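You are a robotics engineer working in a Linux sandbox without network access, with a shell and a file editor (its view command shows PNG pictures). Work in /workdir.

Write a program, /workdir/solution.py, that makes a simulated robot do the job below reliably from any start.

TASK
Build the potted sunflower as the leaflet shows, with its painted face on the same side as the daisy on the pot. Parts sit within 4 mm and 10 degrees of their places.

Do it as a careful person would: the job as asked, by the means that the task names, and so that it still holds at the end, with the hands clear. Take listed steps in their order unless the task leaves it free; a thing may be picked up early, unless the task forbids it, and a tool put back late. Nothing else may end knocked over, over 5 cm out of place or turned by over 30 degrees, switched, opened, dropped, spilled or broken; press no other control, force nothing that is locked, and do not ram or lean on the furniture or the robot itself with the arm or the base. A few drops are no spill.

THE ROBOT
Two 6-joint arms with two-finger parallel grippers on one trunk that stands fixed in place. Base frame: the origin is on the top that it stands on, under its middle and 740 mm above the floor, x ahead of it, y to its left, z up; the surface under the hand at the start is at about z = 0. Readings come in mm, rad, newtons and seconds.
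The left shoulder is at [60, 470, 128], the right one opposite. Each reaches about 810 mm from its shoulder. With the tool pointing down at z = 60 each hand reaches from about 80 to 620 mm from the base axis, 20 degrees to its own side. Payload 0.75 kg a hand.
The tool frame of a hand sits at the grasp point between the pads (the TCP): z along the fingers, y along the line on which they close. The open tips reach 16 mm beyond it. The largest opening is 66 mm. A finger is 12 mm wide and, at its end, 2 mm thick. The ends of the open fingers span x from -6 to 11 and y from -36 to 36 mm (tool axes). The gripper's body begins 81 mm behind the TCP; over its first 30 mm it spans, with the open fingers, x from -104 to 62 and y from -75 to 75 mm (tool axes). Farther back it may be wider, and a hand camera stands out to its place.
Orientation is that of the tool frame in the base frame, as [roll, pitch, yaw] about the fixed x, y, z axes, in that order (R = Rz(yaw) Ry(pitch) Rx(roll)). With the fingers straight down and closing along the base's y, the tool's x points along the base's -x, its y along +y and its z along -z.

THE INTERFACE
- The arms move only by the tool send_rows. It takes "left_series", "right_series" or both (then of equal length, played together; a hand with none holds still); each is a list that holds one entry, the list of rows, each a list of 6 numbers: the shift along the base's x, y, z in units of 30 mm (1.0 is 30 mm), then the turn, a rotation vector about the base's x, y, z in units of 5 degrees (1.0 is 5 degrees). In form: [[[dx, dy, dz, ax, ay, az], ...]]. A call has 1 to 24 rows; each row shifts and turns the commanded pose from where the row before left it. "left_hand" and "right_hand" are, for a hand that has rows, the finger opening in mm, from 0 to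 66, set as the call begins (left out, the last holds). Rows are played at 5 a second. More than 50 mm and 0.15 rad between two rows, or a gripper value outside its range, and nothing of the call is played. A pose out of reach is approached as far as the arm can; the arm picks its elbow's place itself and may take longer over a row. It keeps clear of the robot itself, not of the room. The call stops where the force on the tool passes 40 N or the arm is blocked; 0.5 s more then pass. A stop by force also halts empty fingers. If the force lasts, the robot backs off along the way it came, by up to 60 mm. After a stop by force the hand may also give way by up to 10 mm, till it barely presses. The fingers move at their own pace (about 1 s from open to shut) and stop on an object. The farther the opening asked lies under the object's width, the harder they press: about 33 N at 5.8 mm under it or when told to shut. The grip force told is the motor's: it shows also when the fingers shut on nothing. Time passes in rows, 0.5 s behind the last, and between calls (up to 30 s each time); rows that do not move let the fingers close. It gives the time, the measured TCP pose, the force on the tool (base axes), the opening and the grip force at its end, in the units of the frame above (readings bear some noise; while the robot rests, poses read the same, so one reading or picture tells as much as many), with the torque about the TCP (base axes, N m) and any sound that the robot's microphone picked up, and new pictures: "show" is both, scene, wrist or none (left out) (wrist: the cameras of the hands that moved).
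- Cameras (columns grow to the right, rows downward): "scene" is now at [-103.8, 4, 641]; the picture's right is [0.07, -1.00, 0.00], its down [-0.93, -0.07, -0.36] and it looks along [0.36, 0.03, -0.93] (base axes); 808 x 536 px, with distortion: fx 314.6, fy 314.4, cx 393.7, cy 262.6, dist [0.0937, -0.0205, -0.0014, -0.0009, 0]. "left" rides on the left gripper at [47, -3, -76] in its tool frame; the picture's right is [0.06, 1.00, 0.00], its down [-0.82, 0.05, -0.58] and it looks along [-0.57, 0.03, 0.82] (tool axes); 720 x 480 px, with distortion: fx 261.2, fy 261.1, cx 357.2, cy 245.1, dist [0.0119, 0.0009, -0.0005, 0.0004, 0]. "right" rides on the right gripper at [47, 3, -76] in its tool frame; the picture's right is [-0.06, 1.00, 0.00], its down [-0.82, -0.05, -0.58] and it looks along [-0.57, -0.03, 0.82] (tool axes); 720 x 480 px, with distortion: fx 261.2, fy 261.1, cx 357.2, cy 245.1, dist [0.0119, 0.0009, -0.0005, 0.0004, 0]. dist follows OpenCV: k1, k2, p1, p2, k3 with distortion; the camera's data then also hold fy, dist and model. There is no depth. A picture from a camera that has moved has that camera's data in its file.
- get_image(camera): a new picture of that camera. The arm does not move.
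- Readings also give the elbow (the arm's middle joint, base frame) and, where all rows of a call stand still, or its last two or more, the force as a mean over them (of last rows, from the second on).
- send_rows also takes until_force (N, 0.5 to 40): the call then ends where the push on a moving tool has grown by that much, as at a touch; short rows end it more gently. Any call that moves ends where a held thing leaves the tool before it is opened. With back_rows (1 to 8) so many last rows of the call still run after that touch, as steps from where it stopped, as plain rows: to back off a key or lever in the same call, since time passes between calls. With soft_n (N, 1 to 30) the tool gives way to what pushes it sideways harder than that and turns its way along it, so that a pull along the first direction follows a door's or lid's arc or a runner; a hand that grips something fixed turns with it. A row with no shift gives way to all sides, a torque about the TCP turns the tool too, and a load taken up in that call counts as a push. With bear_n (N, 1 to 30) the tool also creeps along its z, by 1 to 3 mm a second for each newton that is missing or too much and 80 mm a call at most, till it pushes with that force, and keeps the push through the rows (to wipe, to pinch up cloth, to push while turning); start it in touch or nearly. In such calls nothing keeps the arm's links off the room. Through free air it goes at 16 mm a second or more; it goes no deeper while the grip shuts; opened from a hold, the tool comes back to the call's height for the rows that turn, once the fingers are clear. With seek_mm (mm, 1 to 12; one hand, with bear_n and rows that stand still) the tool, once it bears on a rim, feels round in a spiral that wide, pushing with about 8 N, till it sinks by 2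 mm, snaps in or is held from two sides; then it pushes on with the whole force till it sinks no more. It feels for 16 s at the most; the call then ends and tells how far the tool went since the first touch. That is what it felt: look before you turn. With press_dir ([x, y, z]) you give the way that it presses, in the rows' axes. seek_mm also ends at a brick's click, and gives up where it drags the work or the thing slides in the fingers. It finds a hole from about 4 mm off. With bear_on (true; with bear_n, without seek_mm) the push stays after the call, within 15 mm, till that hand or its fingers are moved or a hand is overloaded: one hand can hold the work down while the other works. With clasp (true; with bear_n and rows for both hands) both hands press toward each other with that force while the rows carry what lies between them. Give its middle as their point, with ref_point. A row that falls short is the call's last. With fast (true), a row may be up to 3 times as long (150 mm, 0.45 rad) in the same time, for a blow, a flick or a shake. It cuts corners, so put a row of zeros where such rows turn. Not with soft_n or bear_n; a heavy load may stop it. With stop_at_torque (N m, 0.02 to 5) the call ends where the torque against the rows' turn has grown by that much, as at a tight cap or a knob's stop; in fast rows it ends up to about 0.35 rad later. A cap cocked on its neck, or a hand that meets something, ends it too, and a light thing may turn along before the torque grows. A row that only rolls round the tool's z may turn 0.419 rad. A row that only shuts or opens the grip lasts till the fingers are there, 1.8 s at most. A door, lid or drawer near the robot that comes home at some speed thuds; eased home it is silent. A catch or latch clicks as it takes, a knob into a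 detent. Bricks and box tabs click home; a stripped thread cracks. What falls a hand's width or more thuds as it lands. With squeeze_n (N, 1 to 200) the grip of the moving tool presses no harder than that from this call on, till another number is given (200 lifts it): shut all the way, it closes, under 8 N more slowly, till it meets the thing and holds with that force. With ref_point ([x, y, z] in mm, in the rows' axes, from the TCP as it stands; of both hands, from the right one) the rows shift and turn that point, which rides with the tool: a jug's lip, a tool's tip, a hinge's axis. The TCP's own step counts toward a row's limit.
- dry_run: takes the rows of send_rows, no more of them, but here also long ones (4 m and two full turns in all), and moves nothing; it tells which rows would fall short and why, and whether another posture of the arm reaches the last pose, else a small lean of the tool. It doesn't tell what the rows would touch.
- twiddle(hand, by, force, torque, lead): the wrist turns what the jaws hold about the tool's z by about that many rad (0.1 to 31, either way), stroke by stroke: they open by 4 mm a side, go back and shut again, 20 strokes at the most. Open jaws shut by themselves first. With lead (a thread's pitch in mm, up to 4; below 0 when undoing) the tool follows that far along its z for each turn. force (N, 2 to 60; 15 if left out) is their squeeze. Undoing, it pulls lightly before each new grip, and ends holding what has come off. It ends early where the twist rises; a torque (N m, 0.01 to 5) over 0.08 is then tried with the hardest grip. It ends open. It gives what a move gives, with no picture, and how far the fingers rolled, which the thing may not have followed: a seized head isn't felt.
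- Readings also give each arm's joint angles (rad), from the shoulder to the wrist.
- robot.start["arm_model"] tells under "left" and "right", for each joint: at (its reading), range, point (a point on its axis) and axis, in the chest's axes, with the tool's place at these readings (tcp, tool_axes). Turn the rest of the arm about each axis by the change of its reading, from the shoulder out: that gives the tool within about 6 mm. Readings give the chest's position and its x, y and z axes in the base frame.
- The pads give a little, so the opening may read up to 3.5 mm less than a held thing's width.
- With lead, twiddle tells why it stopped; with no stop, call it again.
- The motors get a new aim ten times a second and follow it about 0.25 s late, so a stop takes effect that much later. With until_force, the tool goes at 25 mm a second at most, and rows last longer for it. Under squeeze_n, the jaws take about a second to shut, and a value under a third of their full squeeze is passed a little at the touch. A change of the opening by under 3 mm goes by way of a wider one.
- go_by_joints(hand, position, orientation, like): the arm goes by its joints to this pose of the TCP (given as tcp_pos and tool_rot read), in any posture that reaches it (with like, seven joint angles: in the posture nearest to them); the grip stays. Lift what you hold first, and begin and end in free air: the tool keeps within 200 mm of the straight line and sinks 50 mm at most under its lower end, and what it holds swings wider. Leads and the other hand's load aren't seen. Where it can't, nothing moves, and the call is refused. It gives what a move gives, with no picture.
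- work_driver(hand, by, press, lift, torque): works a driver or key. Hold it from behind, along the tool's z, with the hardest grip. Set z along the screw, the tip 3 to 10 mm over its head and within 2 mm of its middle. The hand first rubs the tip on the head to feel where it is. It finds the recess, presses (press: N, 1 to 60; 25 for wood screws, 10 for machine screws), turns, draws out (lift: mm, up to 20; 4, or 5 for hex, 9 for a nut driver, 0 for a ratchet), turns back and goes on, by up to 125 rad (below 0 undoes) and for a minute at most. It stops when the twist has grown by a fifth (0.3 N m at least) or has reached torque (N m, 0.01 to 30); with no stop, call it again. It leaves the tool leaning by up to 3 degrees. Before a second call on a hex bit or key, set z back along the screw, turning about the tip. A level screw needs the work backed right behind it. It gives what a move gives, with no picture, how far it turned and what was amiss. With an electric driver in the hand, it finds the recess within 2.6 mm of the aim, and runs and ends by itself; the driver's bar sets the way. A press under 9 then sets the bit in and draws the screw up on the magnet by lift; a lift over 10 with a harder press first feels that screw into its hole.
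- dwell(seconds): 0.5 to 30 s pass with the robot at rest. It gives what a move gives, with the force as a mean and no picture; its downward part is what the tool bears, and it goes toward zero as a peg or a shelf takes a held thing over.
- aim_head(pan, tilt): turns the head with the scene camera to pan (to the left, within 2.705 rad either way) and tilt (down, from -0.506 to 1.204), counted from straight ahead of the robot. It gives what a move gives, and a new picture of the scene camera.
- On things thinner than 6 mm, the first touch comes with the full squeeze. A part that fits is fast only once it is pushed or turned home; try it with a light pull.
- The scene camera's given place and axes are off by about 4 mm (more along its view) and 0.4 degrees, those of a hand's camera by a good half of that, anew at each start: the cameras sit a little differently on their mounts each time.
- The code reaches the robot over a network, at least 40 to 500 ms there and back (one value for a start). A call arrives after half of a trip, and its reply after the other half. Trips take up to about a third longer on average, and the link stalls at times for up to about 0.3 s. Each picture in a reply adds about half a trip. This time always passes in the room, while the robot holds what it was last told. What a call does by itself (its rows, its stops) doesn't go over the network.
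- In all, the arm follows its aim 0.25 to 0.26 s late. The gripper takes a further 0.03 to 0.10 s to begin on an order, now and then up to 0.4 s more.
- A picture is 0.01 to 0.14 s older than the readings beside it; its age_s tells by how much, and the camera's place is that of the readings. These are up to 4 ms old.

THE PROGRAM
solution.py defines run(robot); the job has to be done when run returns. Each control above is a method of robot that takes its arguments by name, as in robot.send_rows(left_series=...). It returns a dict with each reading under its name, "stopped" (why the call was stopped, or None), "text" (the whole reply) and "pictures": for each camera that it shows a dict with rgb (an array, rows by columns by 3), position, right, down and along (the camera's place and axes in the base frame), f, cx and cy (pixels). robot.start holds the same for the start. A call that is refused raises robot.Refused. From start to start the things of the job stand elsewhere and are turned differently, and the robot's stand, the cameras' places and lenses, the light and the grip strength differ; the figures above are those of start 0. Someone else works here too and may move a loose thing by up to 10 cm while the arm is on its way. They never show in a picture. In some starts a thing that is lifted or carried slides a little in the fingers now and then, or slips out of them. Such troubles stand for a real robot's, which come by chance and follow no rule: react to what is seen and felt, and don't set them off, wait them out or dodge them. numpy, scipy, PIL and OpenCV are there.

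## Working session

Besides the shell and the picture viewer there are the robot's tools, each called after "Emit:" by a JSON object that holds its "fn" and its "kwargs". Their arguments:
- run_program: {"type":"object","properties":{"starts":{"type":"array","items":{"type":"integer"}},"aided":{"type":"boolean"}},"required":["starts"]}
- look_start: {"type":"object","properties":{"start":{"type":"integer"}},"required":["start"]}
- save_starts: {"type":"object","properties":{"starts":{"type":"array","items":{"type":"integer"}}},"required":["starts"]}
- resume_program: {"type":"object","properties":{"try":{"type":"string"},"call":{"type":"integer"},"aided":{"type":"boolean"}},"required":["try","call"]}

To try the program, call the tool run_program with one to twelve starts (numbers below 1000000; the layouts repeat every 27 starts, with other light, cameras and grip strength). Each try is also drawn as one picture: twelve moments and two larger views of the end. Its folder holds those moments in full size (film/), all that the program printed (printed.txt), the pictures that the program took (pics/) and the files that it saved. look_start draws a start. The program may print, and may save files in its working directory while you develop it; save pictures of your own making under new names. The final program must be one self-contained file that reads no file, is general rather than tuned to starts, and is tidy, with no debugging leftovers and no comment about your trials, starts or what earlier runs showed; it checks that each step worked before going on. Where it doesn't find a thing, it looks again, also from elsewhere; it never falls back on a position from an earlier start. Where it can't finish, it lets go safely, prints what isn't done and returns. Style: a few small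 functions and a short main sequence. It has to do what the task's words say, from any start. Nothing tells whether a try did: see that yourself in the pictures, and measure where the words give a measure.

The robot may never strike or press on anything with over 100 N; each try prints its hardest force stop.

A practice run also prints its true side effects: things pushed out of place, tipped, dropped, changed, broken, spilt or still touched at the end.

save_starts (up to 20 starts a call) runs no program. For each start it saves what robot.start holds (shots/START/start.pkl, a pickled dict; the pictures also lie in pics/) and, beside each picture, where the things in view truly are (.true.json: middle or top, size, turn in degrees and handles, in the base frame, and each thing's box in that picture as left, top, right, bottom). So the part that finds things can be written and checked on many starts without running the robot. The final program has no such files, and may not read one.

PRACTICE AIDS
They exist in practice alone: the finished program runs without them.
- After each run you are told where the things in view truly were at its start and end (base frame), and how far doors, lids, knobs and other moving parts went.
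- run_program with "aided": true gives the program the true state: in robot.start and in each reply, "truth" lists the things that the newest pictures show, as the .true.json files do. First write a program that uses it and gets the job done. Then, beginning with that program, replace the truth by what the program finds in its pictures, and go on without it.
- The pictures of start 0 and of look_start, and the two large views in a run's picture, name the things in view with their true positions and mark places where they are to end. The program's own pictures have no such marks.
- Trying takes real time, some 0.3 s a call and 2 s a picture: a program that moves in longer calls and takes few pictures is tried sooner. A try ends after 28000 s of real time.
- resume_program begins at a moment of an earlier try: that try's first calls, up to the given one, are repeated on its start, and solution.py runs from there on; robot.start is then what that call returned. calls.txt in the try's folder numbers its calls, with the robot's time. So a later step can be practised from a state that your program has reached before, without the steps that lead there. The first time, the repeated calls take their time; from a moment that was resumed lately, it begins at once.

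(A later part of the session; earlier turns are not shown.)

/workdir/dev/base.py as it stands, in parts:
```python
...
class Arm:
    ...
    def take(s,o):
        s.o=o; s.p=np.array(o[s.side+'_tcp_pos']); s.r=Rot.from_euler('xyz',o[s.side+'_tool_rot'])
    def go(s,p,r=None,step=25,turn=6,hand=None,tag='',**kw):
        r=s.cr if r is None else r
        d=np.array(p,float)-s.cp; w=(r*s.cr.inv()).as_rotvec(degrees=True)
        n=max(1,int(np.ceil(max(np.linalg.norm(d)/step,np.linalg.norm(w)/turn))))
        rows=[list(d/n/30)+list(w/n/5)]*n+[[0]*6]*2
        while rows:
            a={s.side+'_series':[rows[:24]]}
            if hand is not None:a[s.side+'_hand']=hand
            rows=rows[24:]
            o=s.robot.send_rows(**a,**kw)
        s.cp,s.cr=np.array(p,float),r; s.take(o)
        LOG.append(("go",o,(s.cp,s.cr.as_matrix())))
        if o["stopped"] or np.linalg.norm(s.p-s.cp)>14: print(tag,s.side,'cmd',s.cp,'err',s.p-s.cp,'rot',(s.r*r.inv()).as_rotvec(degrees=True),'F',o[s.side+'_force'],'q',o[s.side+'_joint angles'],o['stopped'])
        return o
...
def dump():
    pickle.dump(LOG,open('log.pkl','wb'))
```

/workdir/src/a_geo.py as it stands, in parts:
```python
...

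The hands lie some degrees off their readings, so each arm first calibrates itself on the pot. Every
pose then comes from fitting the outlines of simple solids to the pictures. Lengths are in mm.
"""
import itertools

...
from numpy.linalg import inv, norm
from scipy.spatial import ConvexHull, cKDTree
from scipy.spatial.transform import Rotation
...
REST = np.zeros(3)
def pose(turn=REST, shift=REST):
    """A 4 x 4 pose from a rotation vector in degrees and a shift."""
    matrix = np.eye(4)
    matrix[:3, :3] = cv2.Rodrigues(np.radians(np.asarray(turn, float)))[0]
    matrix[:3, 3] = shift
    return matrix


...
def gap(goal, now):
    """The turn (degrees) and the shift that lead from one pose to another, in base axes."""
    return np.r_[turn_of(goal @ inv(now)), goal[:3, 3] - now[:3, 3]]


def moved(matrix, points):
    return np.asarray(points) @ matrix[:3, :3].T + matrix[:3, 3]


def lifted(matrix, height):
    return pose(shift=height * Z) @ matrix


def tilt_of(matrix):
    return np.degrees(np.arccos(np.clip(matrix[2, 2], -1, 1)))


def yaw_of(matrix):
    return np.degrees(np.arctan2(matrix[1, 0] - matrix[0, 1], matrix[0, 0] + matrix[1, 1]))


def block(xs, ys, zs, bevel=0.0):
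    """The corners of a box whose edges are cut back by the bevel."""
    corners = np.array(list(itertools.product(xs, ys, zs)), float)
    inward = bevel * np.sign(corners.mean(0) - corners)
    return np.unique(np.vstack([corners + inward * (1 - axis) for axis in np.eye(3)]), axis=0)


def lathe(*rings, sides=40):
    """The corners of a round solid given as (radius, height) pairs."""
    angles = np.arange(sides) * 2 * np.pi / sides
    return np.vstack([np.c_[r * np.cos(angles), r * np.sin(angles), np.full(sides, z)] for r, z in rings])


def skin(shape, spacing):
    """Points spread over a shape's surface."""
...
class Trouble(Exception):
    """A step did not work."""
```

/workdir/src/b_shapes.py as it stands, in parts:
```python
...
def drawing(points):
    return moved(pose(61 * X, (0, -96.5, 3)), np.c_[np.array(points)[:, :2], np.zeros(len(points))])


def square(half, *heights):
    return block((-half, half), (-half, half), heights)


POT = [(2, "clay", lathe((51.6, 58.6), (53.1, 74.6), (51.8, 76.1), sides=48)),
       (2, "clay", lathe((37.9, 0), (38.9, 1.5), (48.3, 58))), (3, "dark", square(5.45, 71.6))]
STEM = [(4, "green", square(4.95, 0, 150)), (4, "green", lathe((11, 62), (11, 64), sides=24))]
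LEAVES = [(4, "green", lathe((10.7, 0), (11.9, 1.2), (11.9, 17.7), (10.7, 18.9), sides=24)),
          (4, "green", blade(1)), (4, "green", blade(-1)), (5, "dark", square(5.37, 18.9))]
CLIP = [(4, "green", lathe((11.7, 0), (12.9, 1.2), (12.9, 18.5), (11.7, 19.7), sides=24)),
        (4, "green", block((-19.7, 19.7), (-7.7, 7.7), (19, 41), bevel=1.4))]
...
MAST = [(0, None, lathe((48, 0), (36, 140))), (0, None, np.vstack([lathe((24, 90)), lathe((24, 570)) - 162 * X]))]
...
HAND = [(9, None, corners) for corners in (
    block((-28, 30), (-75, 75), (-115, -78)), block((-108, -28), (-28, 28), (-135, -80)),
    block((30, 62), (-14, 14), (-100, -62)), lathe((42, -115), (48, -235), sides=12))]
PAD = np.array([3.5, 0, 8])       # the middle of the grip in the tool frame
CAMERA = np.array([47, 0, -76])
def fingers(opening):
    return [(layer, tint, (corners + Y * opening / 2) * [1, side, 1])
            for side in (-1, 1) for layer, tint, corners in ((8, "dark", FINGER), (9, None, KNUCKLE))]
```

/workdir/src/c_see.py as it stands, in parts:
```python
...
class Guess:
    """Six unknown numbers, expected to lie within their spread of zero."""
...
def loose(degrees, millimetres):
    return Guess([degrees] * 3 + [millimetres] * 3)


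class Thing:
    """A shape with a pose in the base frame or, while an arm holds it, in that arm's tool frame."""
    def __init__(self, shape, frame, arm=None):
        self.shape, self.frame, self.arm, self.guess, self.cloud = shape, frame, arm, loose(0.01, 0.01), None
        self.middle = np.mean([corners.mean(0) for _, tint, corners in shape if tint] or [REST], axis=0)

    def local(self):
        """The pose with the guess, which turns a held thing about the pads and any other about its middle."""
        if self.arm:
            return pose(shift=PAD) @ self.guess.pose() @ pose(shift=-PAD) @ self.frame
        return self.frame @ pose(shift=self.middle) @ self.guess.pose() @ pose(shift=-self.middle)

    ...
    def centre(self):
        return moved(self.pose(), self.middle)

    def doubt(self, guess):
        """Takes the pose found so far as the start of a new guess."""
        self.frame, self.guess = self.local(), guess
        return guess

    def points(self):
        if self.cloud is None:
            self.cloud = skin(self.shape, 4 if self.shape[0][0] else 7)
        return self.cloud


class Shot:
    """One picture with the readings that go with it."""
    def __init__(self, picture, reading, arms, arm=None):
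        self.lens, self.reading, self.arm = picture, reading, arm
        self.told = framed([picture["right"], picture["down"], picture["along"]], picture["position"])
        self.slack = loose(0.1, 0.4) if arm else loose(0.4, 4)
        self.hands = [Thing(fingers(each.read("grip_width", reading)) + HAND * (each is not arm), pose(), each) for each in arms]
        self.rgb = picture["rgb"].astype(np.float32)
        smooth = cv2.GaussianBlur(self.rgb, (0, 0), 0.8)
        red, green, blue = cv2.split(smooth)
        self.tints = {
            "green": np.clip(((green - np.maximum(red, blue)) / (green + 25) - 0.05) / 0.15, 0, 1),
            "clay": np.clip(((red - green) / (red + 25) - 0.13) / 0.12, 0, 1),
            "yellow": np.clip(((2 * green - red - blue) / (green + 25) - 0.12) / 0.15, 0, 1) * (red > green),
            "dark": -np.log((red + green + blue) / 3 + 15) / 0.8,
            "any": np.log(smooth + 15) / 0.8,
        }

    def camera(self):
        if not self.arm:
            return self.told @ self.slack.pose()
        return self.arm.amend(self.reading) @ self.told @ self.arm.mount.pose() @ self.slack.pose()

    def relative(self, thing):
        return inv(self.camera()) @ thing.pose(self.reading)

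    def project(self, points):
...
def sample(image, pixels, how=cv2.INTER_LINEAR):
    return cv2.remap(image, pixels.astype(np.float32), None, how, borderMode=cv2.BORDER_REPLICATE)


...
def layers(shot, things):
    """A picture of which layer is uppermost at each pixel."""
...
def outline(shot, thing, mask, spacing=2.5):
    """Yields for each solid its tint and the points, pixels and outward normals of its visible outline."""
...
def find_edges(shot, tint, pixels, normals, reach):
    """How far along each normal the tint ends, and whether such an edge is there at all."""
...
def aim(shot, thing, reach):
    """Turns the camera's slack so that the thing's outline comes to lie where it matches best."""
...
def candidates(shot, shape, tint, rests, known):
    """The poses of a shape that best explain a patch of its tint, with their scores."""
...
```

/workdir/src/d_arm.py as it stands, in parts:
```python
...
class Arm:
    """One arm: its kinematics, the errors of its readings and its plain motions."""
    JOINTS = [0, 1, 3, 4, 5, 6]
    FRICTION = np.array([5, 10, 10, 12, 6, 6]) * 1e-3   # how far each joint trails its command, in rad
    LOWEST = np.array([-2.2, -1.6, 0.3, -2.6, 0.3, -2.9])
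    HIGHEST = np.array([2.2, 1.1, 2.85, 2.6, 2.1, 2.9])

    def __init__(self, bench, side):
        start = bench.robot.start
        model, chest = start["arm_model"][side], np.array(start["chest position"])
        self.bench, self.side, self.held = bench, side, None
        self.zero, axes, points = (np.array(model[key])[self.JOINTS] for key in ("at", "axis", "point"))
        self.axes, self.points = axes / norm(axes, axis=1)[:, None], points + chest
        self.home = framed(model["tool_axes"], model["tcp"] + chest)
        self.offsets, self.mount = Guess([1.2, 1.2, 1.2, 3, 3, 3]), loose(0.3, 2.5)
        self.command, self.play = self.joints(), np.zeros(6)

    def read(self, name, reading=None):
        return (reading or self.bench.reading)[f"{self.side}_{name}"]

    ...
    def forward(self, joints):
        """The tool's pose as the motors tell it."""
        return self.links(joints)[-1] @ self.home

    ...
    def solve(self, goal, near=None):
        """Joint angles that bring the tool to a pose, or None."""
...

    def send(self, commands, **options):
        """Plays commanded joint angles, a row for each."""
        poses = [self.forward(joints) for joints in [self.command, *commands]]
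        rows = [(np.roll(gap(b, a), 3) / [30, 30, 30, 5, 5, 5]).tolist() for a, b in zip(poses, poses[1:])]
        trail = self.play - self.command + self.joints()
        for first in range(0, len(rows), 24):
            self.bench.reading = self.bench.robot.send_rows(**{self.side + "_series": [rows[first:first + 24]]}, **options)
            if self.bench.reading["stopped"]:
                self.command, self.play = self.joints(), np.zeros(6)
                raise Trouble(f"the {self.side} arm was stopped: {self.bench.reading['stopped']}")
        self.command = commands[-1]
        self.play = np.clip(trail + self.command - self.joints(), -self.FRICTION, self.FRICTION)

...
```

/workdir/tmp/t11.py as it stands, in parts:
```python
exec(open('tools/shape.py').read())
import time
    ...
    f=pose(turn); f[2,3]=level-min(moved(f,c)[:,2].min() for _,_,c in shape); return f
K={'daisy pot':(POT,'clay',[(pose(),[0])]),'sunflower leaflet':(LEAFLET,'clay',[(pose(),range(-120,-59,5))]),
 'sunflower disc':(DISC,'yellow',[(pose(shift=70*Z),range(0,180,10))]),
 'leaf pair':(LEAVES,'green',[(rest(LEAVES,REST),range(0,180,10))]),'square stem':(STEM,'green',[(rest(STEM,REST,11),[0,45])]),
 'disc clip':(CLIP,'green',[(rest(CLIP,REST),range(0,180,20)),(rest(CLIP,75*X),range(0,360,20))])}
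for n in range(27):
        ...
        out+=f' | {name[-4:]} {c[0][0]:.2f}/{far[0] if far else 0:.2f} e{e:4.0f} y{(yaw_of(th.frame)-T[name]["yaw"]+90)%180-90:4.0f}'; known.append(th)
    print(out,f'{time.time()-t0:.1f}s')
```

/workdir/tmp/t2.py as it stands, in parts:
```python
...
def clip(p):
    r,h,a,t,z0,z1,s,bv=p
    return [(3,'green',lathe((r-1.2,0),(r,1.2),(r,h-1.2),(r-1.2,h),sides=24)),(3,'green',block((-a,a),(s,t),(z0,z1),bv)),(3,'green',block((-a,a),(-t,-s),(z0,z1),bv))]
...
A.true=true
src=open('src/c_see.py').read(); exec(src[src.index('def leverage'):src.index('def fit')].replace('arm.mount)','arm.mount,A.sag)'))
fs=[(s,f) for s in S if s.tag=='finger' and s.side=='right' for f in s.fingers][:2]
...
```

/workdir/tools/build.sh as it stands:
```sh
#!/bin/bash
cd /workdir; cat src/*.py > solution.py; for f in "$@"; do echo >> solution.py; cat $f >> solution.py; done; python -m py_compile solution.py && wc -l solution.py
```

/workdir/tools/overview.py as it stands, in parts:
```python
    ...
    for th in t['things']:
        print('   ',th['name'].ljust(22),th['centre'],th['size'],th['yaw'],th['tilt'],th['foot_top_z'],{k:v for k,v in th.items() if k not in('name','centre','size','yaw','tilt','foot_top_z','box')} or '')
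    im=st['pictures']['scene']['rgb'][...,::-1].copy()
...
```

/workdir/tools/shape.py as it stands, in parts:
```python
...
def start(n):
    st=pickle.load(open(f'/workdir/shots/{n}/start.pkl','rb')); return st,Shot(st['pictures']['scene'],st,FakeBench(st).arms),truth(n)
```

```bash
cd /workdir; python - <<'E'
s=open('src/c_see.py').read()
s=s.replace("self.middle = np.mean([corners.mean(0) for _, tint, corners in shape if tint] or [REST], axis=0)","self.middle = shape[0][2].mean(0)")
s=s.replace('''        return inv(self.camera()) @ thing.pose(self.reading)
''','''        """A thing's pose in the camera's frame; what rides on the same hand is spared the slack."""
        seen = inv(self.camera()) @ thing.pose(self.reading)
        return self.slack.pose() @ seen if self.arm and thing.arm is self.arm else seen
''')
s=s.replace("self.cloud = skin(self.shape, 4 if self.shape[0][0] else 7)","self.cloud = skin(self.shape, 4 if self.shape[0][0] > 1 else 7)")
open('src/c_see.py','w').write(s)
s=open('src/b_shapes.py').read()
a=s.index('CLIP = ['); b=s.index('MAST =')
s=s[:a]+'''CLIP = [(4, "green", block((-19.7, 19.7), (-7.7, 7.7), (19, 41), bevel=1.4)),
        (4, "green", lathe((11.7, 0), (12.9, 1.2), (12.9, 18.5), (11.7, 19.7), sides=24))]
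DISC = [(6, "any", moved(pose(90 * X), lathe((60, -0.6), (60, 0.6), sides=60)))]
SOCKET = [(0, None, square(22, -11, 28))]
HOLDER = [(0, None, block((-65, 65), (-35, 35), (-70, -38)))]
LEAFLET = [(1, "dark", drawing([(side * x - 151, y) for side in (-1, 1) for x, y in ((18, 151), (31, 157), (46, 224), (22, 236))])),
           (1, "dark", drawing(lathe((52.7, 0), sides=20) + (125.5, 66.9, 0))),
           (0, None, np.vstack([block((-210, 210), (-97, 97), [0]), block((-210, 210), [48], [265])]))]
SHOULDERS = [(0, None, lathe((110, 0), (70, 80), (55, 165)) + (60, y, 0)) for y in (-470, 470)]
'''+s[b:]
open('src/b_shapes.py','w').write(s)
s=open('src/d_arm.py').read()
s=s.replace('''    FRICTION = np.array([5, 10, 10, 12, 6, 6]) * 1e-3   # how far each joint trails its command, in rad
    LOWEST = np.array([-2.2, -1.6, 0.3, -2.6, 0.3, -2.9])''','''    LOWEST = np.array([-2.2, -1.6, 0.5, -2.6, 0.3, -2.9])''')
s=s.replace("self.command, self.play = self.joints(), np.zeros(6)\n\n    def read","self.command = self.joints()\n\n    def read")
s=s.replace("self.bench, self.side, self.held = bench, side, None","self.bench, self.side = bench, side")
s=s[:s.index('    def send(')]+'''    def send(self, commands, opening=None):
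        """Plays commanded joint angles, a row for each."""
        poses = [self.forward(joints) for joints in [self.command, *commands]]
        rows = [(np.roll(gap(b, a), 3) / [30, 30, 30, 5, 5, 5]).tolist() for a, b in zip(poses, poses[1:])]
        grip = {} if opening is None else {self.side + "_hand": opening}
        for first in range(0, len(rows), 24):
            self.bench.reading = self.bench.robot.send_rows(**{self.side + "_series": [rows[first:first + 24]]}, **grip)
            if self.bench.reading["stopped"]:
                self.command = self.joints()
                raise Trouble(f"the {self.side} arm was stopped: {self.bench.reading['stopped']}")
        self.command = commands[-1]

    def grip(self, opening):
        self.send([self.command] * 6, opening)

    def follow(self, corners, opening=None, pace=35):
        """Goes through these joint angles, at so many mm a row."""
        commands = [self.command]
        for corner in corners:
            way = np.linspace(commands[-1], corner, 9)
            poses = [self.forward(joints) for joints in way]
            steps = np.array([gap(b, a) for a, b in zip(poses, poses[1:])])
            rows = 8 * max(norm(steps[:, 3:], axis=1).max(), 5 * norm(steps[:, :3], axis=1).max()) / pace
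            commands += [*np.linspace(way[0], corner, int(rows) + 2)[1:], corner]
        self.send(commands[1:] + commands[-1:], opening)

    def glide(self, goal, stride, resistance=9):
        """Goes straight to a pose in strides, making up for the lag; False if something pushes back."""
        last = self.tool()
        way, calm = gap(goal, last), np.array(self.read("force"))
        strides = int(max(norm(way[3:]), 3 * norm(way[:3])) / stride) + 1
        for _ in range(strides):
            ahead = pose(way[:3] / strides) @ last
            ahead[:3, 3] = last[:3, 3] + way[3:] / strides
            step = self.toward(ahead, self.joints(), last) + 0.5 * self.toward(last, self.joints(), self.tool())
            self.send([self.command + step / 2, self.command + step])
            last = ahead
            if (calm - self.read("force")) @ way[3:] > resistance * norm(way[3:]):
                return False
        return True

    def settle(self, goal, across=0.8, along=1.5):
        """Creeps up on a pose; the joints stick and slip, so it stops as soon as it is near enough."""
        for _ in range(14):
            miss = gap(goal, self.tool())
            if norm(miss[3:5]) < across and abs(miss[5]) < along and norm(miss[:3]) < 0.8:
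                return
            gain = np.clip(norm(miss[3:]) / 8, 0.45, 0.8)
            self.send([self.command + gain * self.toward(goal, self.joints(), self.tool())])
'''
open('src/d_arm.py','w').write(s)
E
cat > src/e_plan.py <<'E'


# ---------------------------------------------------------------- moving among the things

FINGER_SKIN, HAND_SKIN, LIMB_SKIN = skin(fingers(0), 4), skin(HAND, 10), skin([(0, None, block(*[(-40, 40)] * 3, bevel=20))], 18)


class Bench:
    """The robot, and what is known of the things in front of it."""

    def __init__(self, robot):
        self.robot, self.reading, self.dice = robot, robot.start, np.random.default_rng(0)
        self.arms = self.left, self.right = Arm(self, "left"), Arm(self, "right")
        self.things, self.built = {"robot": Thing(MAST + SHOULDERS, pose())}, ["pot"]

    def other(self, arm):
        return self.left if arm is self.right else self.right

    def shoot(self, *arms):
        """A picture from the camera of each of these hands."""
        self.reading = self.robot.send_rows(**{arm.side + "_series": [[[0] * 6]] for arm in arms}, show="wrist")
        return [Shot(self.reading["pictures"][arm.side], self.reading, self.arms, arm) for arm in arms]

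    def overview(self, pan=0.0):
        self.reading = self.robot.aim_head(pan=pan, tilt=1.1)
        return Shot(self.reading["pictures"]["scene"], self.reading, self.arms)


def hand_points(opening):
    return np.vstack([FINGER_SKIN + np.sign(FINGER_SKIN + 0.5 * np.sign(FINGER_SKIN.round())) * Y * opening / 2, HAND_SKIN])


class Room:
    """What one arm has to keep clear of."""

    def __init__(self, bench, arm, opening=None, without=(), floor=9):
        other, self.arm, self.floor = bench.other(arm), arm, floor
        things = [thing for thing in bench.things.values() if thing not in without]
        pivots = other.pivots(other.joints())[2]
        limbs = np.vstack([np.linspace(pivots[1], pivots[2], 6), np.linspace(pivots[2], pivots[4], 6)])
        self.tree = cKDTree(np.vstack([moved(thing.pose(), thing.points()) for thing in things if thing.arm is not arm]
                                      + [moved(other.tool(), hand_points(other.read("grip_width")))]
                                      + [LIMB_SKIN + limb for limb in limbs]))
        load = [moved(thing.local(), thing.points()) for thing in things if thing.arm is arm]
        self.hand = np.vstack(load + [hand_points(arm.read("grip_width") if opening is None else opening)])
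        self.padding = 6.0 * (np.arange(len(self.hand)) >= len(self.hand) - len(HAND_SKIN))

    def clearance(self, joints):
        tool, _, pivots = self.arm.pivots(joints)
        hand = moved(tool, self.hand)
        upper_arm, forearm = np.linspace(pivots[1], pivots[2], 6), np.linspace(pivots[2], pivots[4], 8)
        nearest = np.minimum(self.tree.query(hand, distance_upper_bound=50)[0], hand[:, 2] - self.floor + 3)
        return min((nearest - self.padding).min(), self.tree.query(forearm)[0].min() - 48,
                   norm(hand[::12, None] - upper_arm, axis=2).min() - 55, 44)

    def comfort(self, tool):
        """How much room, in mm, the arm has at a pose, both from things and from its joints' limits."""
        joints = self.arm.solve(tool)
        if joints is None:
            return -99
        return min(self.clearance(joints), 2 + 60 * np.minimum(joints - Arm.LOWEST, Arm.HIGHEST - joints).min())


def span(a, b):
    """About how far the hand sweeps between two sets of joint angles."""
    return norm((a - b) * [550, 550, 400, 230, 230, 110], axis=-1)


def travel(bench, arm, goal, opening=None, margin=20):
    """Takes the arm to these joint angles by a way that keeps clear of everything."""
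    room, ends = Room(bench, arm, opening), np.array([arm.joints(), goal])
    tight = [room.clearance(end) - 2 for end in ends]

    def clear(a, b):
        way = bench.dice.permutation(np.linspace(a, b, int(span(a, b) / 15) + 2))
        return all(room.clearance(joints) > min(margin, *(tight + 0.15 * span(ends, joints))) for joints in way)

    lifts = sorted(itertools.product((0, 0.15, 0.3, 0.55), repeat=2), key=sum)
    for trial in range(480):
        vias = ends - np.outer(lifts[trial % 16], np.eye(6)[1]) + bench.dice.normal(0, 0.015 * (trial // 16), (2, 6))
        vias = np.clip(vias, np.minimum(Arm.LOWEST, ends), np.maximum(Arm.HIGHEST, ends))
        if clear(*vias) and clear(ends[0], vias[0]) and clear(vias[1], goal):
            return arm.follow([*vias, goal] if trial else [goal], opening)
    raise Trouble(f"the {arm.side} arm finds no clear way")


def upright(heading, lean, point):
    """A tool pose with the fingers down, swung by the lean toward the heading."""
    return pose(heading * Z, point) @ pose((180 - lean) * Y)


def park(bench, arm):
    return arm.solve(upright(0, 0, (200, np.sign(arm.points[0, 1]) * 410, 300)))


def look(bench, arm, point, distance, elevation, seen=(), margin=15, toward=None, rolled=0):
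    """Takes a picture of a point from about this distance and elevation, from another side than before."""
    room, wishes = Room(bench, arm, 66), []
    sides = [shot.camera()[:2, 3] - point[:2] for shot in seen]
    for _ in range(500):
        heading, roll = bench.dice.uniform(-180, 180, 2)
        farther, steeper = abs(bench.dice.normal(0, 45)), bench.dice.normal(0, 12)
        ray = pose(heading * Z, point) @ pose((90 + elevation + steeper) * Y) @ pose(roll * Z, (0, 0, -distance - farther))
        apart = [abs((heading - np.degrees(np.arctan2(-y, -x)) + 180) % 360 - 180) for x, y in sides]
        cost = farther / 40 + abs(steeper) / 12 + abs(roll - rolled) / 120 - min([80] + [min(a, 200 - a) for a in apart]) / 20
        if toward is not None:
            cost += abs((heading - toward + 180) % 360 - 180) / 25
        wishes.append((cost, ray))
    for _, ray in sorted(wishes, key=lambda wish: wish[0]):
        joints = arm.solve(ray @ pose(20 * Y) @ pose(shift=-CAMERA))
        sight = np.linspace(ray[:3, 3], point, 12)[:7]
        if joints is not None and room.clearance(joints) > margin and room.tree.query(sight)[0].min() > 15:
            try:
                travel(bench, arm, joints, 66, margin + 5)
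            except Trouble:
                continue
            return bench.shoot(arm)[0]
    raise Trouble(f"the {arm.side} hand finds no place to look from")
E
cat > src/f_find.py <<'E'


# ---------------------------------------------------------------- finding the things

def resting(shape, turn, level=4):
    """The pose of a shape that is turned over like this and lies on a level."""
    frame = pose(turn)
    return lifted(frame, level - min(moved(frame, corners)[:, 2].min() for _, _, corners in shape))


KINDS = {   # name: shape, tint of its patch, and the poses and yaws in which it may stand or lie
    "pot": (POT, "clay", [(pose(), [0])]),
    "leaflet": (LEAFLET, "clay", [(pose(), range(-126, -53, 3))]),
    "disc": (DISC, "yellow", [(pose(shift=70 * Z), range(-180, 0, 8))]),
    "leaves": (LEAVES, "green", [(resting(LEAVES, REST), range(0, 180, 10))]),
    "stem": (STEM, "green", [(resting(STEM, REST, 11), [0, 30, 60])]),
    "clip": (CLIP, "green", [(resting(CLIP, REST), range(0, 180, 20)), (resting(CLIP, 75 * X), range(0, 360, 20))]),
}


def share(counts):
    """What part of the outline in view lies on edges."""
    total, matched = np.sum(counts, axis=0)
    return matched / max(total, 30)


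def survey(bench, names):
    """Parks the arms and finds these things roughly in the head's picture."""
    for arm in bench.arms:
        travel(bench, arm, park(bench, arm))
    shot = bench.overview()
    for name in names:
        bench.things.pop(name, None)
    for name in names:
        found = candidates(shot, *KINDS[name], bench.things.values())
        if not found or found[0][0] < 0.4:
            raise Trouble(f"the {name} is not to be seen")
        thing = bench.things[name] = Thing(KINDS[name][0], found[0][1])
        if name in ("stem", "disc"):
            bench.things.setdefault("stand of the " + name, Thing(SOCKET if name == "stem" else HOLDER, thing.frame))


def calibrate(bench):
    """Looks at the pot from all round with both hands, and fits each arm's errors to these pictures."""
    pot, sights, shots = bench.things["pot"], [], []
    guesses = [pot.doubt(Guess([0.01, 0.01, 30, 8, 8, 0.01]))]
    for arm in bench.arms:
        own = []
        guesses += [arm.offsets, arm.mount]
        for distance, elevation, rolled in ((260, 60, 0), (230, 40, 0), (210, 65, 70), (210, 30, -50),
                                            (150, 80, 0), (200, 30, 50), (190, 60, -90), (200, 25, 150)):
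            shot = look(bench, arm, pot.centre() - 20 * Z, distance, elevation, own[-2:], 35 - 5 * min(len(own), 3), rolled=rolled)
            if len(own) < 2:
                sights.append((shot, shot.hands[bench.arms.index(arm)]))
                fit(sights[-1:], [arm.mount], reaches=(24, 16, 10, 6, 4, 2))
            if aim(shot, pot, 70) > 0.35:
                own.append(shot)
                sights.append((shot, pot))
                fit([sight for sight in sights if sight[0] in own], guesses[-2:], bench.things.values(), reaches=(6, 4, 3))
        if len(own) < 6:
            raise Trouble("the pot is not where it was seen")
        shots += own
    fit(sights, guesses, bench.things.values(), reaches=(4, 3, 2))
    pot.doubt(guesses[0].__class__(guesses[0].spread))
    pot.frame = pot.frame @ pose(daisy_turn(bench, shots) * Z)
    fit(sights, [pot.guess] + guesses[1:], bench.things.values(), reaches=(3, 2, 2, 2))


def daisy_turn(bench, shots):
    """By how many degrees the daisy lies off the pot's -y."""
    pot, turns = bench.things["pot"], np.arange(-180, 180, 2)
    outward = np.c_[np.sin(np.radians(turns)), -np.cos(np.radians(turns)), 0 * turns]
    wall = moved(pot.pose(), [outward * (38.7 + height / 6) + height * Z for height in range(20, 44, 2)])
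    normals, white, weight = (outward - Z / 6) @ pot.pose()[:3, :3].T, 0, 0.3
    for shot in shots:
        rays, pixels = shot.camera()[:3, 3] - wall, shot.pixels(wall)
        facing = np.maximum((rays * normals).sum(2) / norm(rays, axis=2) - 0.2, 0)
        facing *= sample(layers(shot, bench.things.values()), pixels, cv2.INTER_NEAREST) == POT[0][0]
        white, weight = white + (facing * (1 - sample(shot.tints["clay"], pixels))).sum(0), weight + facing.sum(0)
    profile = gaussian_filter1d(white / weight, 5, mode="wrap")
    if profile.max() < 0.3:
        raise Trouble("the daisy is not to be seen")
    return turns[np.argmax(profile)]


def locate(bench, arm, name):
    """Finds a loose part's pose exactly, from a few pictures of the hand's camera."""
    shape, tint, rests = KINDS[name]
    rough, shots = bench.things[name], []
    others = [thing for thing in bench.things.values() if thing is not rough]
    for elevation in (60, 40, 50):
        toward = yaw_of(rough.pose()) + 90 if name == "disc" else None
        shots.append(look(bench, arm, rough.centre(), 140 if name == "clip" else 180, elevation, shots, toward=toward))
    trials = []
    for frame in [rough.pose()] + [frame for _, frame in candidates(shots[0], shape, tint, rests, others)[:4]]:
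        thing = Thing(shape, frame)
        counts = fit([(shot, thing) for shot in shots], [thing.doubt(loose(15, 10))], others, reaches=(16, 12, 8, 6, 4, 3, 2, 2))
        trials.append((share(counts), thing))
    match, thing = max(trials, key=lambda trial: trial[0])
    if match < 0.5:
        raise Trouble(f"the {name} is not where it was seen")
    bench.things[name] = thing
E
cat > src/g_build.py <<'E'


# ---------------------------------------------------------------- building

Step = collections.namedtuple("Step", "name side base entry seat turns grip back width rise")
STEPS = [   # the part's height in its base's frame at entry and when seated; its symmetries; where it is gripped
    Step("stem", "right", "pot", 72, 42, (0, 90, 180, 270), 105 * Z, 0, 10, 75),
    Step("leaves", "right", "stem", 150, 64, (0, 180), 11.5 * Z, 0, 24, 48),
    Step("clip", "right", "stem", 150, 133, (0, 180), 30 * Z, 0, 15.5, 42),
    Step("disc", "left", "clip", 101, 84, (0,), REST, 32, 1.2, 58),
]


def grasp(step, flip, lean):
    """The tool's pose in the part's frame."""
    return upright(flip, lean, step.grip) @ pose(shift=-PAD - step.back * Z)


def choose_grasp(bench, arm, step):
    """A grasp that leaves room both where the part lies and where it goes; turns the part's frame to suit."""
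    thing = bench.things[step.name]
    seated = bench.things[step.base].pose() @ pose(shift=step.seat * Z)
    floor = min(9, moved(thing.pose(), thing.points())[:, 2].min() - 2)
    here, there = Room(bench, arm, step.width + 20, floor=floor), Room(bench, arm, step.width + 14, [thing])
    options = []
    for lean in range(-80, 81, 10):
        flips = sorted({180, *step.turns})
        picks = {flip: min(here.comfort(lifted(thing.pose() @ grasp(step, flip, lean), rise)) + 4 for rise in (0, step.rise)) for flip in flips}
        places = {flip: min(there.comfort(lifted(seated @ grasp(step, flip, lean), rise)) for rise in (0, step.entry - step.seat + 40)) for flip in flips}
        options += [(min(picks[a], places[b]), picks[a], places[b], a, b, lean) for a in flips for b in flips if (a - b) % 360 in step.turns]
    options = [option for option in options if option[0] > 4]
    if not options:
        raise Trouble(f"no grasp of the {step.name} leaves room")
    *_, a, b, lean = max(options, key=lambda option: min(option[1], 15) + min(option[2], 15) - abs(option[5]) / 12)
    thing.doubt(loose(1, 1))
    thing.frame = thing.frame @ pose((a - b) * Z)
    return grasp(step, b, lean)


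def pick(bench, arm, step):
    """Takes a part up, and checks that it is in the hand."""
    locate(bench, arm, step.name)
    thing, hold = bench.things[step.name], choose_grasp(bench, arm, step)
    travel(bench, arm, arm.solve(lifted(thing.pose() @ hold, step.rise)), 66)
    arm.settle(lifted(thing.pose() @ hold, step.rise), 1.5, 4)
    counts = fit([(shot, thing) for shot in bench.shoot(arm)], [thing.doubt(loose(1, 1))], bench.things.values())
    if share(counts) < 0.35:
        raise Trouble(f"the {step.name} was moved")
    tool = thing.pose() @ hold
    arm.grip(step.width + 20)
    arm.glide(lifted(tool, 3), 10)
    arm.settle(tool)
    arm.grip(0)
    if not step.width - 4.5 < arm.read("grip_width") < step.width + 2:
        let_go(bench, arm, step)
        raise Trouble(f"the fingers missed the {step.name}")
    frame = inv(arm.tool()) @ thing.pose()
    bench.things[step.name] = Thing(thing.shape, pose(shift=-frame[1, 3] * Y) @ frame, arm)
    arm.glide(lifted(arm.tool(), 32), 4, 20)
    arm.glide(lifted(tool, step.rise), 15, 20)


def let_go(bench, arm, step):
    thing = bench.things[step.name]
    bench.things[step.name] = Thing(thing.shape, thing.pose())
    arm.grip(step.width + 16)
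    arm.glide(lifted(arm.tool(), max(step.rise, step.entry - step.seat + 25)), 10, 20)


def in_hand():
    """A held part slides and turns between the pads, but hardly any other way."""
    return Guess([1.5, 6, 4, 3, 0.6, 3])


def sight_in(bench, arm, step, shots):
    """Fits the held part and its base to these pictures, so that each is known relative to the other."""
    held, base = bench.things[step.name], bench.things[step.base]
    for shot in shots:
        if shot.arm is not arm:
            shot.slack.spread = loose(0.4, 3).spread
    spread = [0.3, 0.3, 1, 4, 4, 3] if step.base == "pot" else [1.5, 1.5, 1, 4, 4, 3]
    sights = [(shot, thing) for shot in shots for thing in (held, base)]
    counts = fit(sights, [held.doubt(in_hand()), base.doubt(Guess(spread))], bench.things.values(), reaches=(12, 8, 6, 4, 3, 2, 2))
    if share(counts[::2]) < 0.4 or share(counts[1::2]) < 0.4:
        raise Trouble(f"the {step.name} or the {step.base} is not where it should be")


def place(bench, arm, step):
    """Brings the held part over its base, lines it up under the other hand's eye and pushes it home."""
    held, base, watcher = bench.things[step.name], bench.things[step.base], bench.other(arm)

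    def tool_at(height):
        return base.pose() @ pose(shift=height * Z) @ inv(held.local())

    fit([(shot, held) for shot in bench.shoot(arm)], [held.doubt(in_hand())], bench.things.values(), reaches=(12, 8, 6, 4, 3, 2))
    travel(bench, watcher, park(bench, watcher))
    travel(bench, arm, arm.solve(tool_at(step.entry + 35)))
    arm.glide(tool_at(step.entry + 14), 10)
    arm.settle(tool_at(step.entry + 12), 1, 2)
    mouth, shots = moved(base.pose(), (step.entry - 60 * (step.name == "disc")) * Z), []
    for _ in range(2):
        shots.append(look(bench, watcher, mouth, 150, 30 if step.base == "pot" else 10, shots))
    shots += bench.shoot(arm)
    sight_in(bench, arm, step, shots)
    for _ in range(6):
        arm.settle(tool_at(step.entry + 4), 0.4, 2)
        shots = shots[:2] + bench.shoot(watcher, arm)
        sight_in(bench, arm, step, shots)
        arm.settle(tool_at(step.entry + 3), 0.35, 2)
        if arm.glide(tool_at(step.entry - 8), 1.5, 7) and gap(arm.tool(), tool_at(step.entry))[5] < -4:
            break
        arm.glide(tool_at(step.entry + 5), 3)
    else:
        raise Trouble(f"the {step.name} does not go in")
    arm.glide(tool_at(step.seat - 25), 2.5, 10)
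    shots = bench.shoot(watcher, arm)
    let_go(bench, arm, step)
    bench.built.append(step.name)


def run(robot):
    bench = Bench(robot)
    for arm in bench.arms:
        arm.follow([park(bench, arm)], 66)
    survey(bench, list(KINDS))
    calibrate(bench)
    for step in STEPS:
        arm = getattr(bench, step.side)
        survey(bench, [name for name in KINDS if name not in bench.built + ["leaflet"]])
        pick(bench, arm, step)
        place(bench, arm, step)
    for arm in bench.arms:
        travel(bench, arm, park(bench, arm))
E
sed -i 's/^import itertools/import collections\nimport itertools/; s/^from scipy.spatial import ConvexHull/from scipy.ndimage import gaussian_filter1d\nfrom scipy.spatial import ConvexHull/' src/a_geo.py
python - <<'E'
s=open('/workdir/src/e_plan.py').read()
s=s.replace("FINGER_SKIN, HAND_SKIN, LIMB_SKIN = skin(fingers(0), 4), skin(HAND, 10), skin(","FINGER_SKIN, HAND_SKIN = skin(fingers(0)[2:], 4), skin(HAND, 10)\nLIMB_SKIN = skin(")
s=s.replace("[FINGER_SKIN + np.sign(FINGER_SKIN + 0.5 * np.sign(FINGER_SKIN.round())) * Y * opening / 2, HAND_SKIN]","[(FINGER_SKIN + Y * opening / 2) * [1, side, 1] for side in (-1, 1)] + [HAND_SKIN]")
open('/workdir/src/e_plan.py','w').write(s)
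E
cat > dev/harness.py <<'E'
# ======== development harness (not part of the final program)
import pickle, sys, time, traceback
np.set_printoptions(precision=1, suppress=True, linewidth=220)
TXT=open('log.txt','w'); REPLIES=[]; STATE={'n':0,'fits':0,'truth':{}, 'calls':0}
NAMES={'pot':'daisy pot','stem':'square stem','leaves':'leaf pair','clip':'disc clip','disc':'sunflower disc','leaflet':'sunflower leaflet'}
def say(*a): print(f"[{STATE['calls']}]",*a,file=TXT,flush=True)
def name_of(t): return next((k for k,v in KINDS.items() if v[0] is t.shape),'hand')
def overlay(shot,things,others=(),size=330,label=''):
    mask=layers(shot,list(things)+list(others)); pts=[]
    for t in things:
        for tint,p,px,n in outline(shot,t,mask):
            o,th=find_edges(shot,tint,px,n,2); pts+=list(zip(px,th&(abs(o)<1.2)))
    a=np.array([p for p,_ in pts]) if pts else np.array([[0,0],[720,480]]); c=(a.min(0)+a.max(0))/2; r=(a.max(0)-a.min(0)).max()/2+12
    sc=size/2/r; M=np.array([[sc,0,-(c[0]-r)*sc],[0,sc,-(c[1]-r)*sc]])
    im=cv2.warpAffine(np.ascontiguousarray(shot.lens['rgb'][...,::-1]),M,(size,size),flags=cv2.INTER_CUBIC)
    for p,ok in pts: cv2.circle(im,tuple(np.int32((M[:,:2]@p+M[:,2])*8)),7,(255,0,0) if ok else (0,0,255),-1,cv2.LINE_AA,3)
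    cv2.putText(im,label,(3,14),0,.45,(255,0,255),1)
    return im
def draw(sights,others,tag):
    shots=list(dict.fromkeys(s for s,_ in sights)); ims=[overlay(s,[t for q,t in sights if q is s],others,label=f"{tag} {s.arm.side if s.arm else ''}") for s in shots]
    cols=min(6,len(ims)); ims+=[ims[0]*0]*(-len(ims)%cols)
    cv2.imwrite(f"fit_{STATE['calls']:04d}_{STATE['fits']:03d}_{tag}.jpg",np.vstack([np.hstack(ims[i:i+cols]) for i in range(0,len(ims),cols)]))
_fit=fit
def fit(sights,guesses,others=(),**kw):
    c=_fit(sights,guesses,others,**kw); who=sys._getframe(1).f_code.co_name; STATE['fits']+=1
    if who!='calibrate' or len(guesses)>4 or len(guesses)==1:
        say('fit',who,[name_of(t) for _,t in sights[:2]],' '.join(f'{b}/{a}' for a,b in c),*[g.value for g in guesses]); draw(sights,others,who)
    return c
def traced(f):
    def g(*a,**k):
        t=time.process_time()
        try: r=f(*a,**k)
        except Exception as e: say('!!',f.__name__,repr(e)); raise
        note=''
        if f.__name__ in('survey','locate','calibrate','pick','place','sight_in','let_go'):
            for n,th in a[0].things.items():
                T=STATE['truth'].get(NAMES.get(n))
                if T and (f.__name__=='survey' or n=='pot' or n in [getattr(x,'name',x) for x in a[1:] if not isinstance(x,list)]):
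                    pts=np.vstack([c for _,_,c in th.shape]); mid=moved(th.pose(),(pts.min(0)+pts.max(0))/2)
                    note+=f" {n}{mid-T['centre']}y{(yaw_of(th.pose())-T['yaw']+180)%360-180:.1f}t{tilt_of(th.pose()):.1f}/{T['tilt']}"
        if f.__name__=='choose_grasp': note=f'lean {np.degrees(np.arctan2(norm(r[:2,2]),-r[2,2])):.0f}'
        if f.__name__=='daisy_turn': note=r
        say(f.__name__,[getattr(x,'name',getattr(x,'side',x)) for x in a[1:3] if hasattr(x,'side') or isinstance(x,str)],f'{time.process_time()-t:.1f}s',note); return r
    return g
for _n in ('survey','locate','calibrate','pick','place','sight_in','let_go','choose_grasp','daisy_turn'): globals()[_n]=traced(globals()[_n])
def watched(f):
    def g(self,goal,*a,**k):
        STATE['goal']=goal; STATE['arm']=self; n=STATE['calls']; STATE['rows']=[]; r=f(self,goal,*a,**k); STATE['arm']=None
        say(' ',f.__name__,self.side,a,'->',r,STATE['calls']-n,'calls, miss',gap(self.tool(),goal),'w',self.read('grip_width'))
        if f.__name__=='glide' and a[0]<5: say('     ',' '.join(STATE['rows']))
        return r
    return g
Arm.glide=watched(Arm.glide); Arm.settle=watched(Arm.settle)
_send=Arm.send
def send(self,commands,*a,**k):
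    _send(self,commands,*a,**k)
    if STATE.get('arm') is self: e=gap(self.tool(),STATE['goal']); STATE['rows'].append(f"({e[3]:.1f} {e[4]:.1f} {e[5]:.1f} F{self.read('force')[2]:.0f})")
    d=gap(self.forward(self.joints()),self.forward(self.command))
    if norm(d[3:])>22 or norm(d[:3])>4: say('   LAG',self.side,d,self.bench.reading['text'][:200].replace('\n',' '))
Arm.send=send
class Spy:
    def __init__(s,robot): s.robot=robot; s.start=robot.start; s.Refused=robot.Refused; s.note(robot.start)
    def note(s,r):
        REPLIES.append(r); STATE['truth'].update({t['name']:t for t in r.get('truth') or []})
        for line in r.get('text','').split('\n'):
            if 'sound' in line.lower() or 'left the' in line: say('TEXT',line)
        if r.get('stopped'): say('STOPPED',r['stopped'])
    def __getattr__(s,n):
        def call(**k):
            r=getattr(s.robot,n)(**k); STATE['calls']+=1; s.note(r); return r
        return call
_run=run
def run(robot):
    try: _run(Spy(robot))
    except Exception: say(traceback.format_exc()); print(traceback.format_exc()[-700:])
    finally: pickle.dump(REPLIES,open('log.pkl','wb')); print('calls',STATE['calls'],'cpu',round(time.process_time()))
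E
cat > tmp/t12.py <<'E'
# offline: grasp feasibility on all layouts, from the truth
exec(open('tools/shape.py').read())
import time
NAMES={'pot':'daisy pot','stem':'square stem','leaves':'leaf pair','clip':'disc clip','disc':'sunflower disc','leaflet':'sunflower leaflet'}
class R: pass
def bench_of(n):
    st,sh,T=start(n); r=R(); r.start=st; b=Bench(r); b.reading=dict(st)
    for a in b.arms: put(b,a,park(b,a))
    for k,v in NAMES.items():
        if v not in T: f=candidates(sh,*KINDS[k],[])[0][1]
        else:
            t=T[v]; z=t['centre'][2] if k=='disc' else t['foot_top_z'][0]; f=pose(t['yaw']*Z,t['centre'][:2]+[z])
        b.things[k]=Thing(KINDS[k][0],f)
    b.things['s']=Thing(SOCKET,b.things['stem'].frame); b.things['h']=Thing(HOLDER,b.things['disc'].frame)
    return b
def put(b,a,q):
    T=a.forward(q); b.reading[a.side+'_joint angles']=np.insert(q,2,0); b.reading[a.side+'_tcp_pos']=T[:3,3]; b.reading[a.side+'_tool_rot']=Rotation.from_matrix(T[:3,:3]).as_euler('xyz'); a.command=q
if __name__=='__main__':
  for n in range(27):
    b=bench_of(n); out=f'{n:2}'; t0=time.time()
    for s in STEPS:
        a=getattr(b,s.side); goal=b.things[s.base].pose()@pose(shift=s.seat*Z)
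        try:
            g=choose_grasp(b,a,s); th=b.things[s.name]
            out+=f' | {s.name} lean {np.degrees(np.arctan2(g[:2,2]@(-g[:2,0])/norm(g[:2,0]),-g[2,2])):4.0f} {Room(b,a,s.width+20,floor=-5).comfort(th.pose()@g):3.0f} {Room(b,a,s.width+14,[th]).comfort(goal@g):3.0f}'
        except Trouble as e: out+=f' | {s.name} NONE          '
        b.things[s.name]=Thing(KINDS[s.name][0],goal)
    print(out,f'{time.time()-t0:.1f}s')
E
python tmp/t12.py
```

```text
 0 | stem lean  -10  10  34 | leaves lean   20  10   9 | clip lean   10   6  11 | disc lean   20  10  37 6.2s
 1 | stem lean   10  10  38 | leaves lean   20  10   9 | clip lean  -40   6  11 | disc lean   10  10  29 5.1s
 2 | stem lean    0  10  18 | leaves lean   20  10   9 | clip lean  -10   6  11 | disc lean   20  10  41 6.6s
 3 | stem lean   20  10  42 | leaves lean   20  10   9 | clip lean   20   6  11 | disc lean   10  10  29 5.2s
 4 | stem lean    0  10  38 | leaves lean   20   9   9 | clip lean    0   6  11 | disc NONE           6.7s
 5 | stem lean   20  10  42 | leaves NONE           | clip NONE           | disc lean   20  10  31 5.1s
 6 | stem lean  -10  10  34 | leaves lean   20   9   9 | clip lean   20   6  11 | disc lean  -20   1  24 5.4s
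 7 | stem lean    0  10  36 | leaves lean   20   9   9 | clip lean   20   6  11 | disc lean   30  10  34 9.2s
 8 | stem lean   20  10  38 | leaves lean   20   9   9 | clip lean   30   5  10 | disc lean   10  10  29 7.9s
 9 | stem lean   10  10  34 | leaves lean   20  10   9 | clip lean   20   6  11 | disc lean  -20  10  20 7.4s
10 | stem lean  -10  10  21 | leaves lean   30  10   9 | clip lean  -30   5  11 | disc lean   20  10  36 9.1s
11 | stem lean  -10  10  27 | leaves lean   20  10   9 | clip lean  -20   6  11 | disc lean  -30  10  19 10.1s
12 | stem lean   10  10  34 | leaves lean   30  10   9 | clip lean  -30   5  11 | disc lean   20  10  34 7.9s
13 | stem lean    0  10  15 | leaves lean   20  10   9 | clip lean  -10   6  11 | disc lean   20  10  42 6.0s
14 | stem lean   10  10  38 | leaves lean   20  10   9 | clip lean   20   6  11 | disc lean   20  10  36 5.3s
15 | stem lean    0  10  34 | leaves lean   30   9   9 | clip lean   50   6  11 | disc lean  -30  10  28 6.4s
16 | stem lean  -10  10  35 | leaves lean   20   9   9 | clip lean   20   6  11 | disc lean   40  10  27 5.4s
17 | stem lean    0  10  39 | leaves lean   20  10   9 | clip lean    0   6  11 | disc lean   20  10  40 5.9s
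18 | stem lean   10  10  39 | leaves lean   20 -11   9 | clip lean   20   6  11 | disc lean   20  10  34 5.8s
19 | stem lean  -10  10  30 | leaves lean   20  10   9 | clip lean   20   6  11 | disc lean   20  10  42 5.7s
20 | stem lean    0  10  37 | leaves lean   20  10   9 | clip lean   10   6  11 | disc lean   20  10  39 5.9s
21 | stem lean    0  10  40 | leaves lean   20  10   9 | clip lean    0   6  11 | disc lean  -30  10  24 6.3s
22 | stem lean  -10  10  17 | leaves lean   20  10   9 | clip lean  -20   6  11 | disc lean   50   7  14 6.2s
23 | stem lean  -10  10  38 | leaves lean   20  10   9 | clip lean   20   6  11 | disc lean  -40  10  18 5.7s
24 | stem lean   10  10  35 | leaves lean   20  10   9 | clip lean   20   6  11 | disc lean   10  10  29 5.8s
25 | stem lean   10  10  40 | leaves lean   20  10   9 | clip lean   20   6  11 | disc lean   20  10  39 8.0s
26 | stem lean   20  10  41 | leaves lean   20  10   9 | clip lean   20   6  11 | disc lean  -20  10  25 8.0s
```

```bash
cd /workdir; tools/build.sh dev/harness.py
```

```text
963 solution.py
```

Emit:
{"fn": "run_program", "kwargs": {"starts": [13], "aided": true}}

```text
start 13: the program ran to its end; ended at 813 s after 420 calls; force stops 1, the hardest at 48 N; side effects: none; picture: runs/011_start13/film.png
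truly, at the start (base frame, mm): daisy pot middle [164.0, 26.0, 36.0], turned -76.0 degrees; square stem middle [194.0, -105.0, 86.0], turned -89.0 degrees; leaf pair middle [189.0, -248.0, 25.0], turned -176.0 degrees; disc clip middle [320.0, -350.0, 21.0], turned -101.0 degrees; sunflower disc middle [154.0, 258.0, 70.0], turned -122.0 degrees; sunflower leaflet middle [380.0, 133.0, 133.0], turned -92.0 degrees; flower parts board middle [144.0, -160.0, 20.0], turned -89.0 degrees; sunflower disc holder middle [156.0, 257.0, 16.0], turned -122.0 degrees
truly, at the end (base frame, mm): daisy pot middle [164.0, 26.0, 36.0], turned -76.0 degrees; square stem middle [165.0, 27.0, 112.0], turned -76.0 degrees; leaf pair middle [165.0, 27.0, 115.0], turned 104.0 degrees; disc clip middle [164.0, 26.0, 192.0], turned 104.0 degrees; sunflower disc middle [154.0, 258.0, 70.0], turned -122.0 degrees; sunflower disc holder middle [156.0, 257.0, 16.0], turned -122.0 degrees; sunflower leaflet middle [380.0, 133.0, 133.0], turned -92.0 degrees; flower parts board middle [144.0, -162.0, 20.0], turned -89.0 degrees; brush box middle [270.0, -723.0, 10.0], turned 1.0 degrees
6, in travel
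    return arm.follow([*vias, goal] if trial else [goal], opening)
           ~~~~~~~~~~^^^^^^^^^^^^^^^^^^^^^^^^^^^^^^^^^^^^^^^^^^^^^
  File "solution.py", line 508, in follow
    self.send(commands[1:] + commands[-1:], opening)
    ~~~~~~~~~^^^^^^^^^^^^^^^^^^^^^^^^^^^^^^^^^^^^^^^
  File "solution.py", line 943, in send
    _send(self,commands,*a,**k)
    ~~~~~^^^^^^^^^^^^^^^^^^^^^^
  File "solution.py", line 493, in send
    raise Trouble(f"the {self.side} arm was stopped: {self.bench.reading['stopped']}")
<run_path>.Trouble: the left arm was stopped: stopped in row 19 (left hand): the arm was blocked (upper arm on something outside); the commanded pose is now the measured one

calls 420 cpu 176
```

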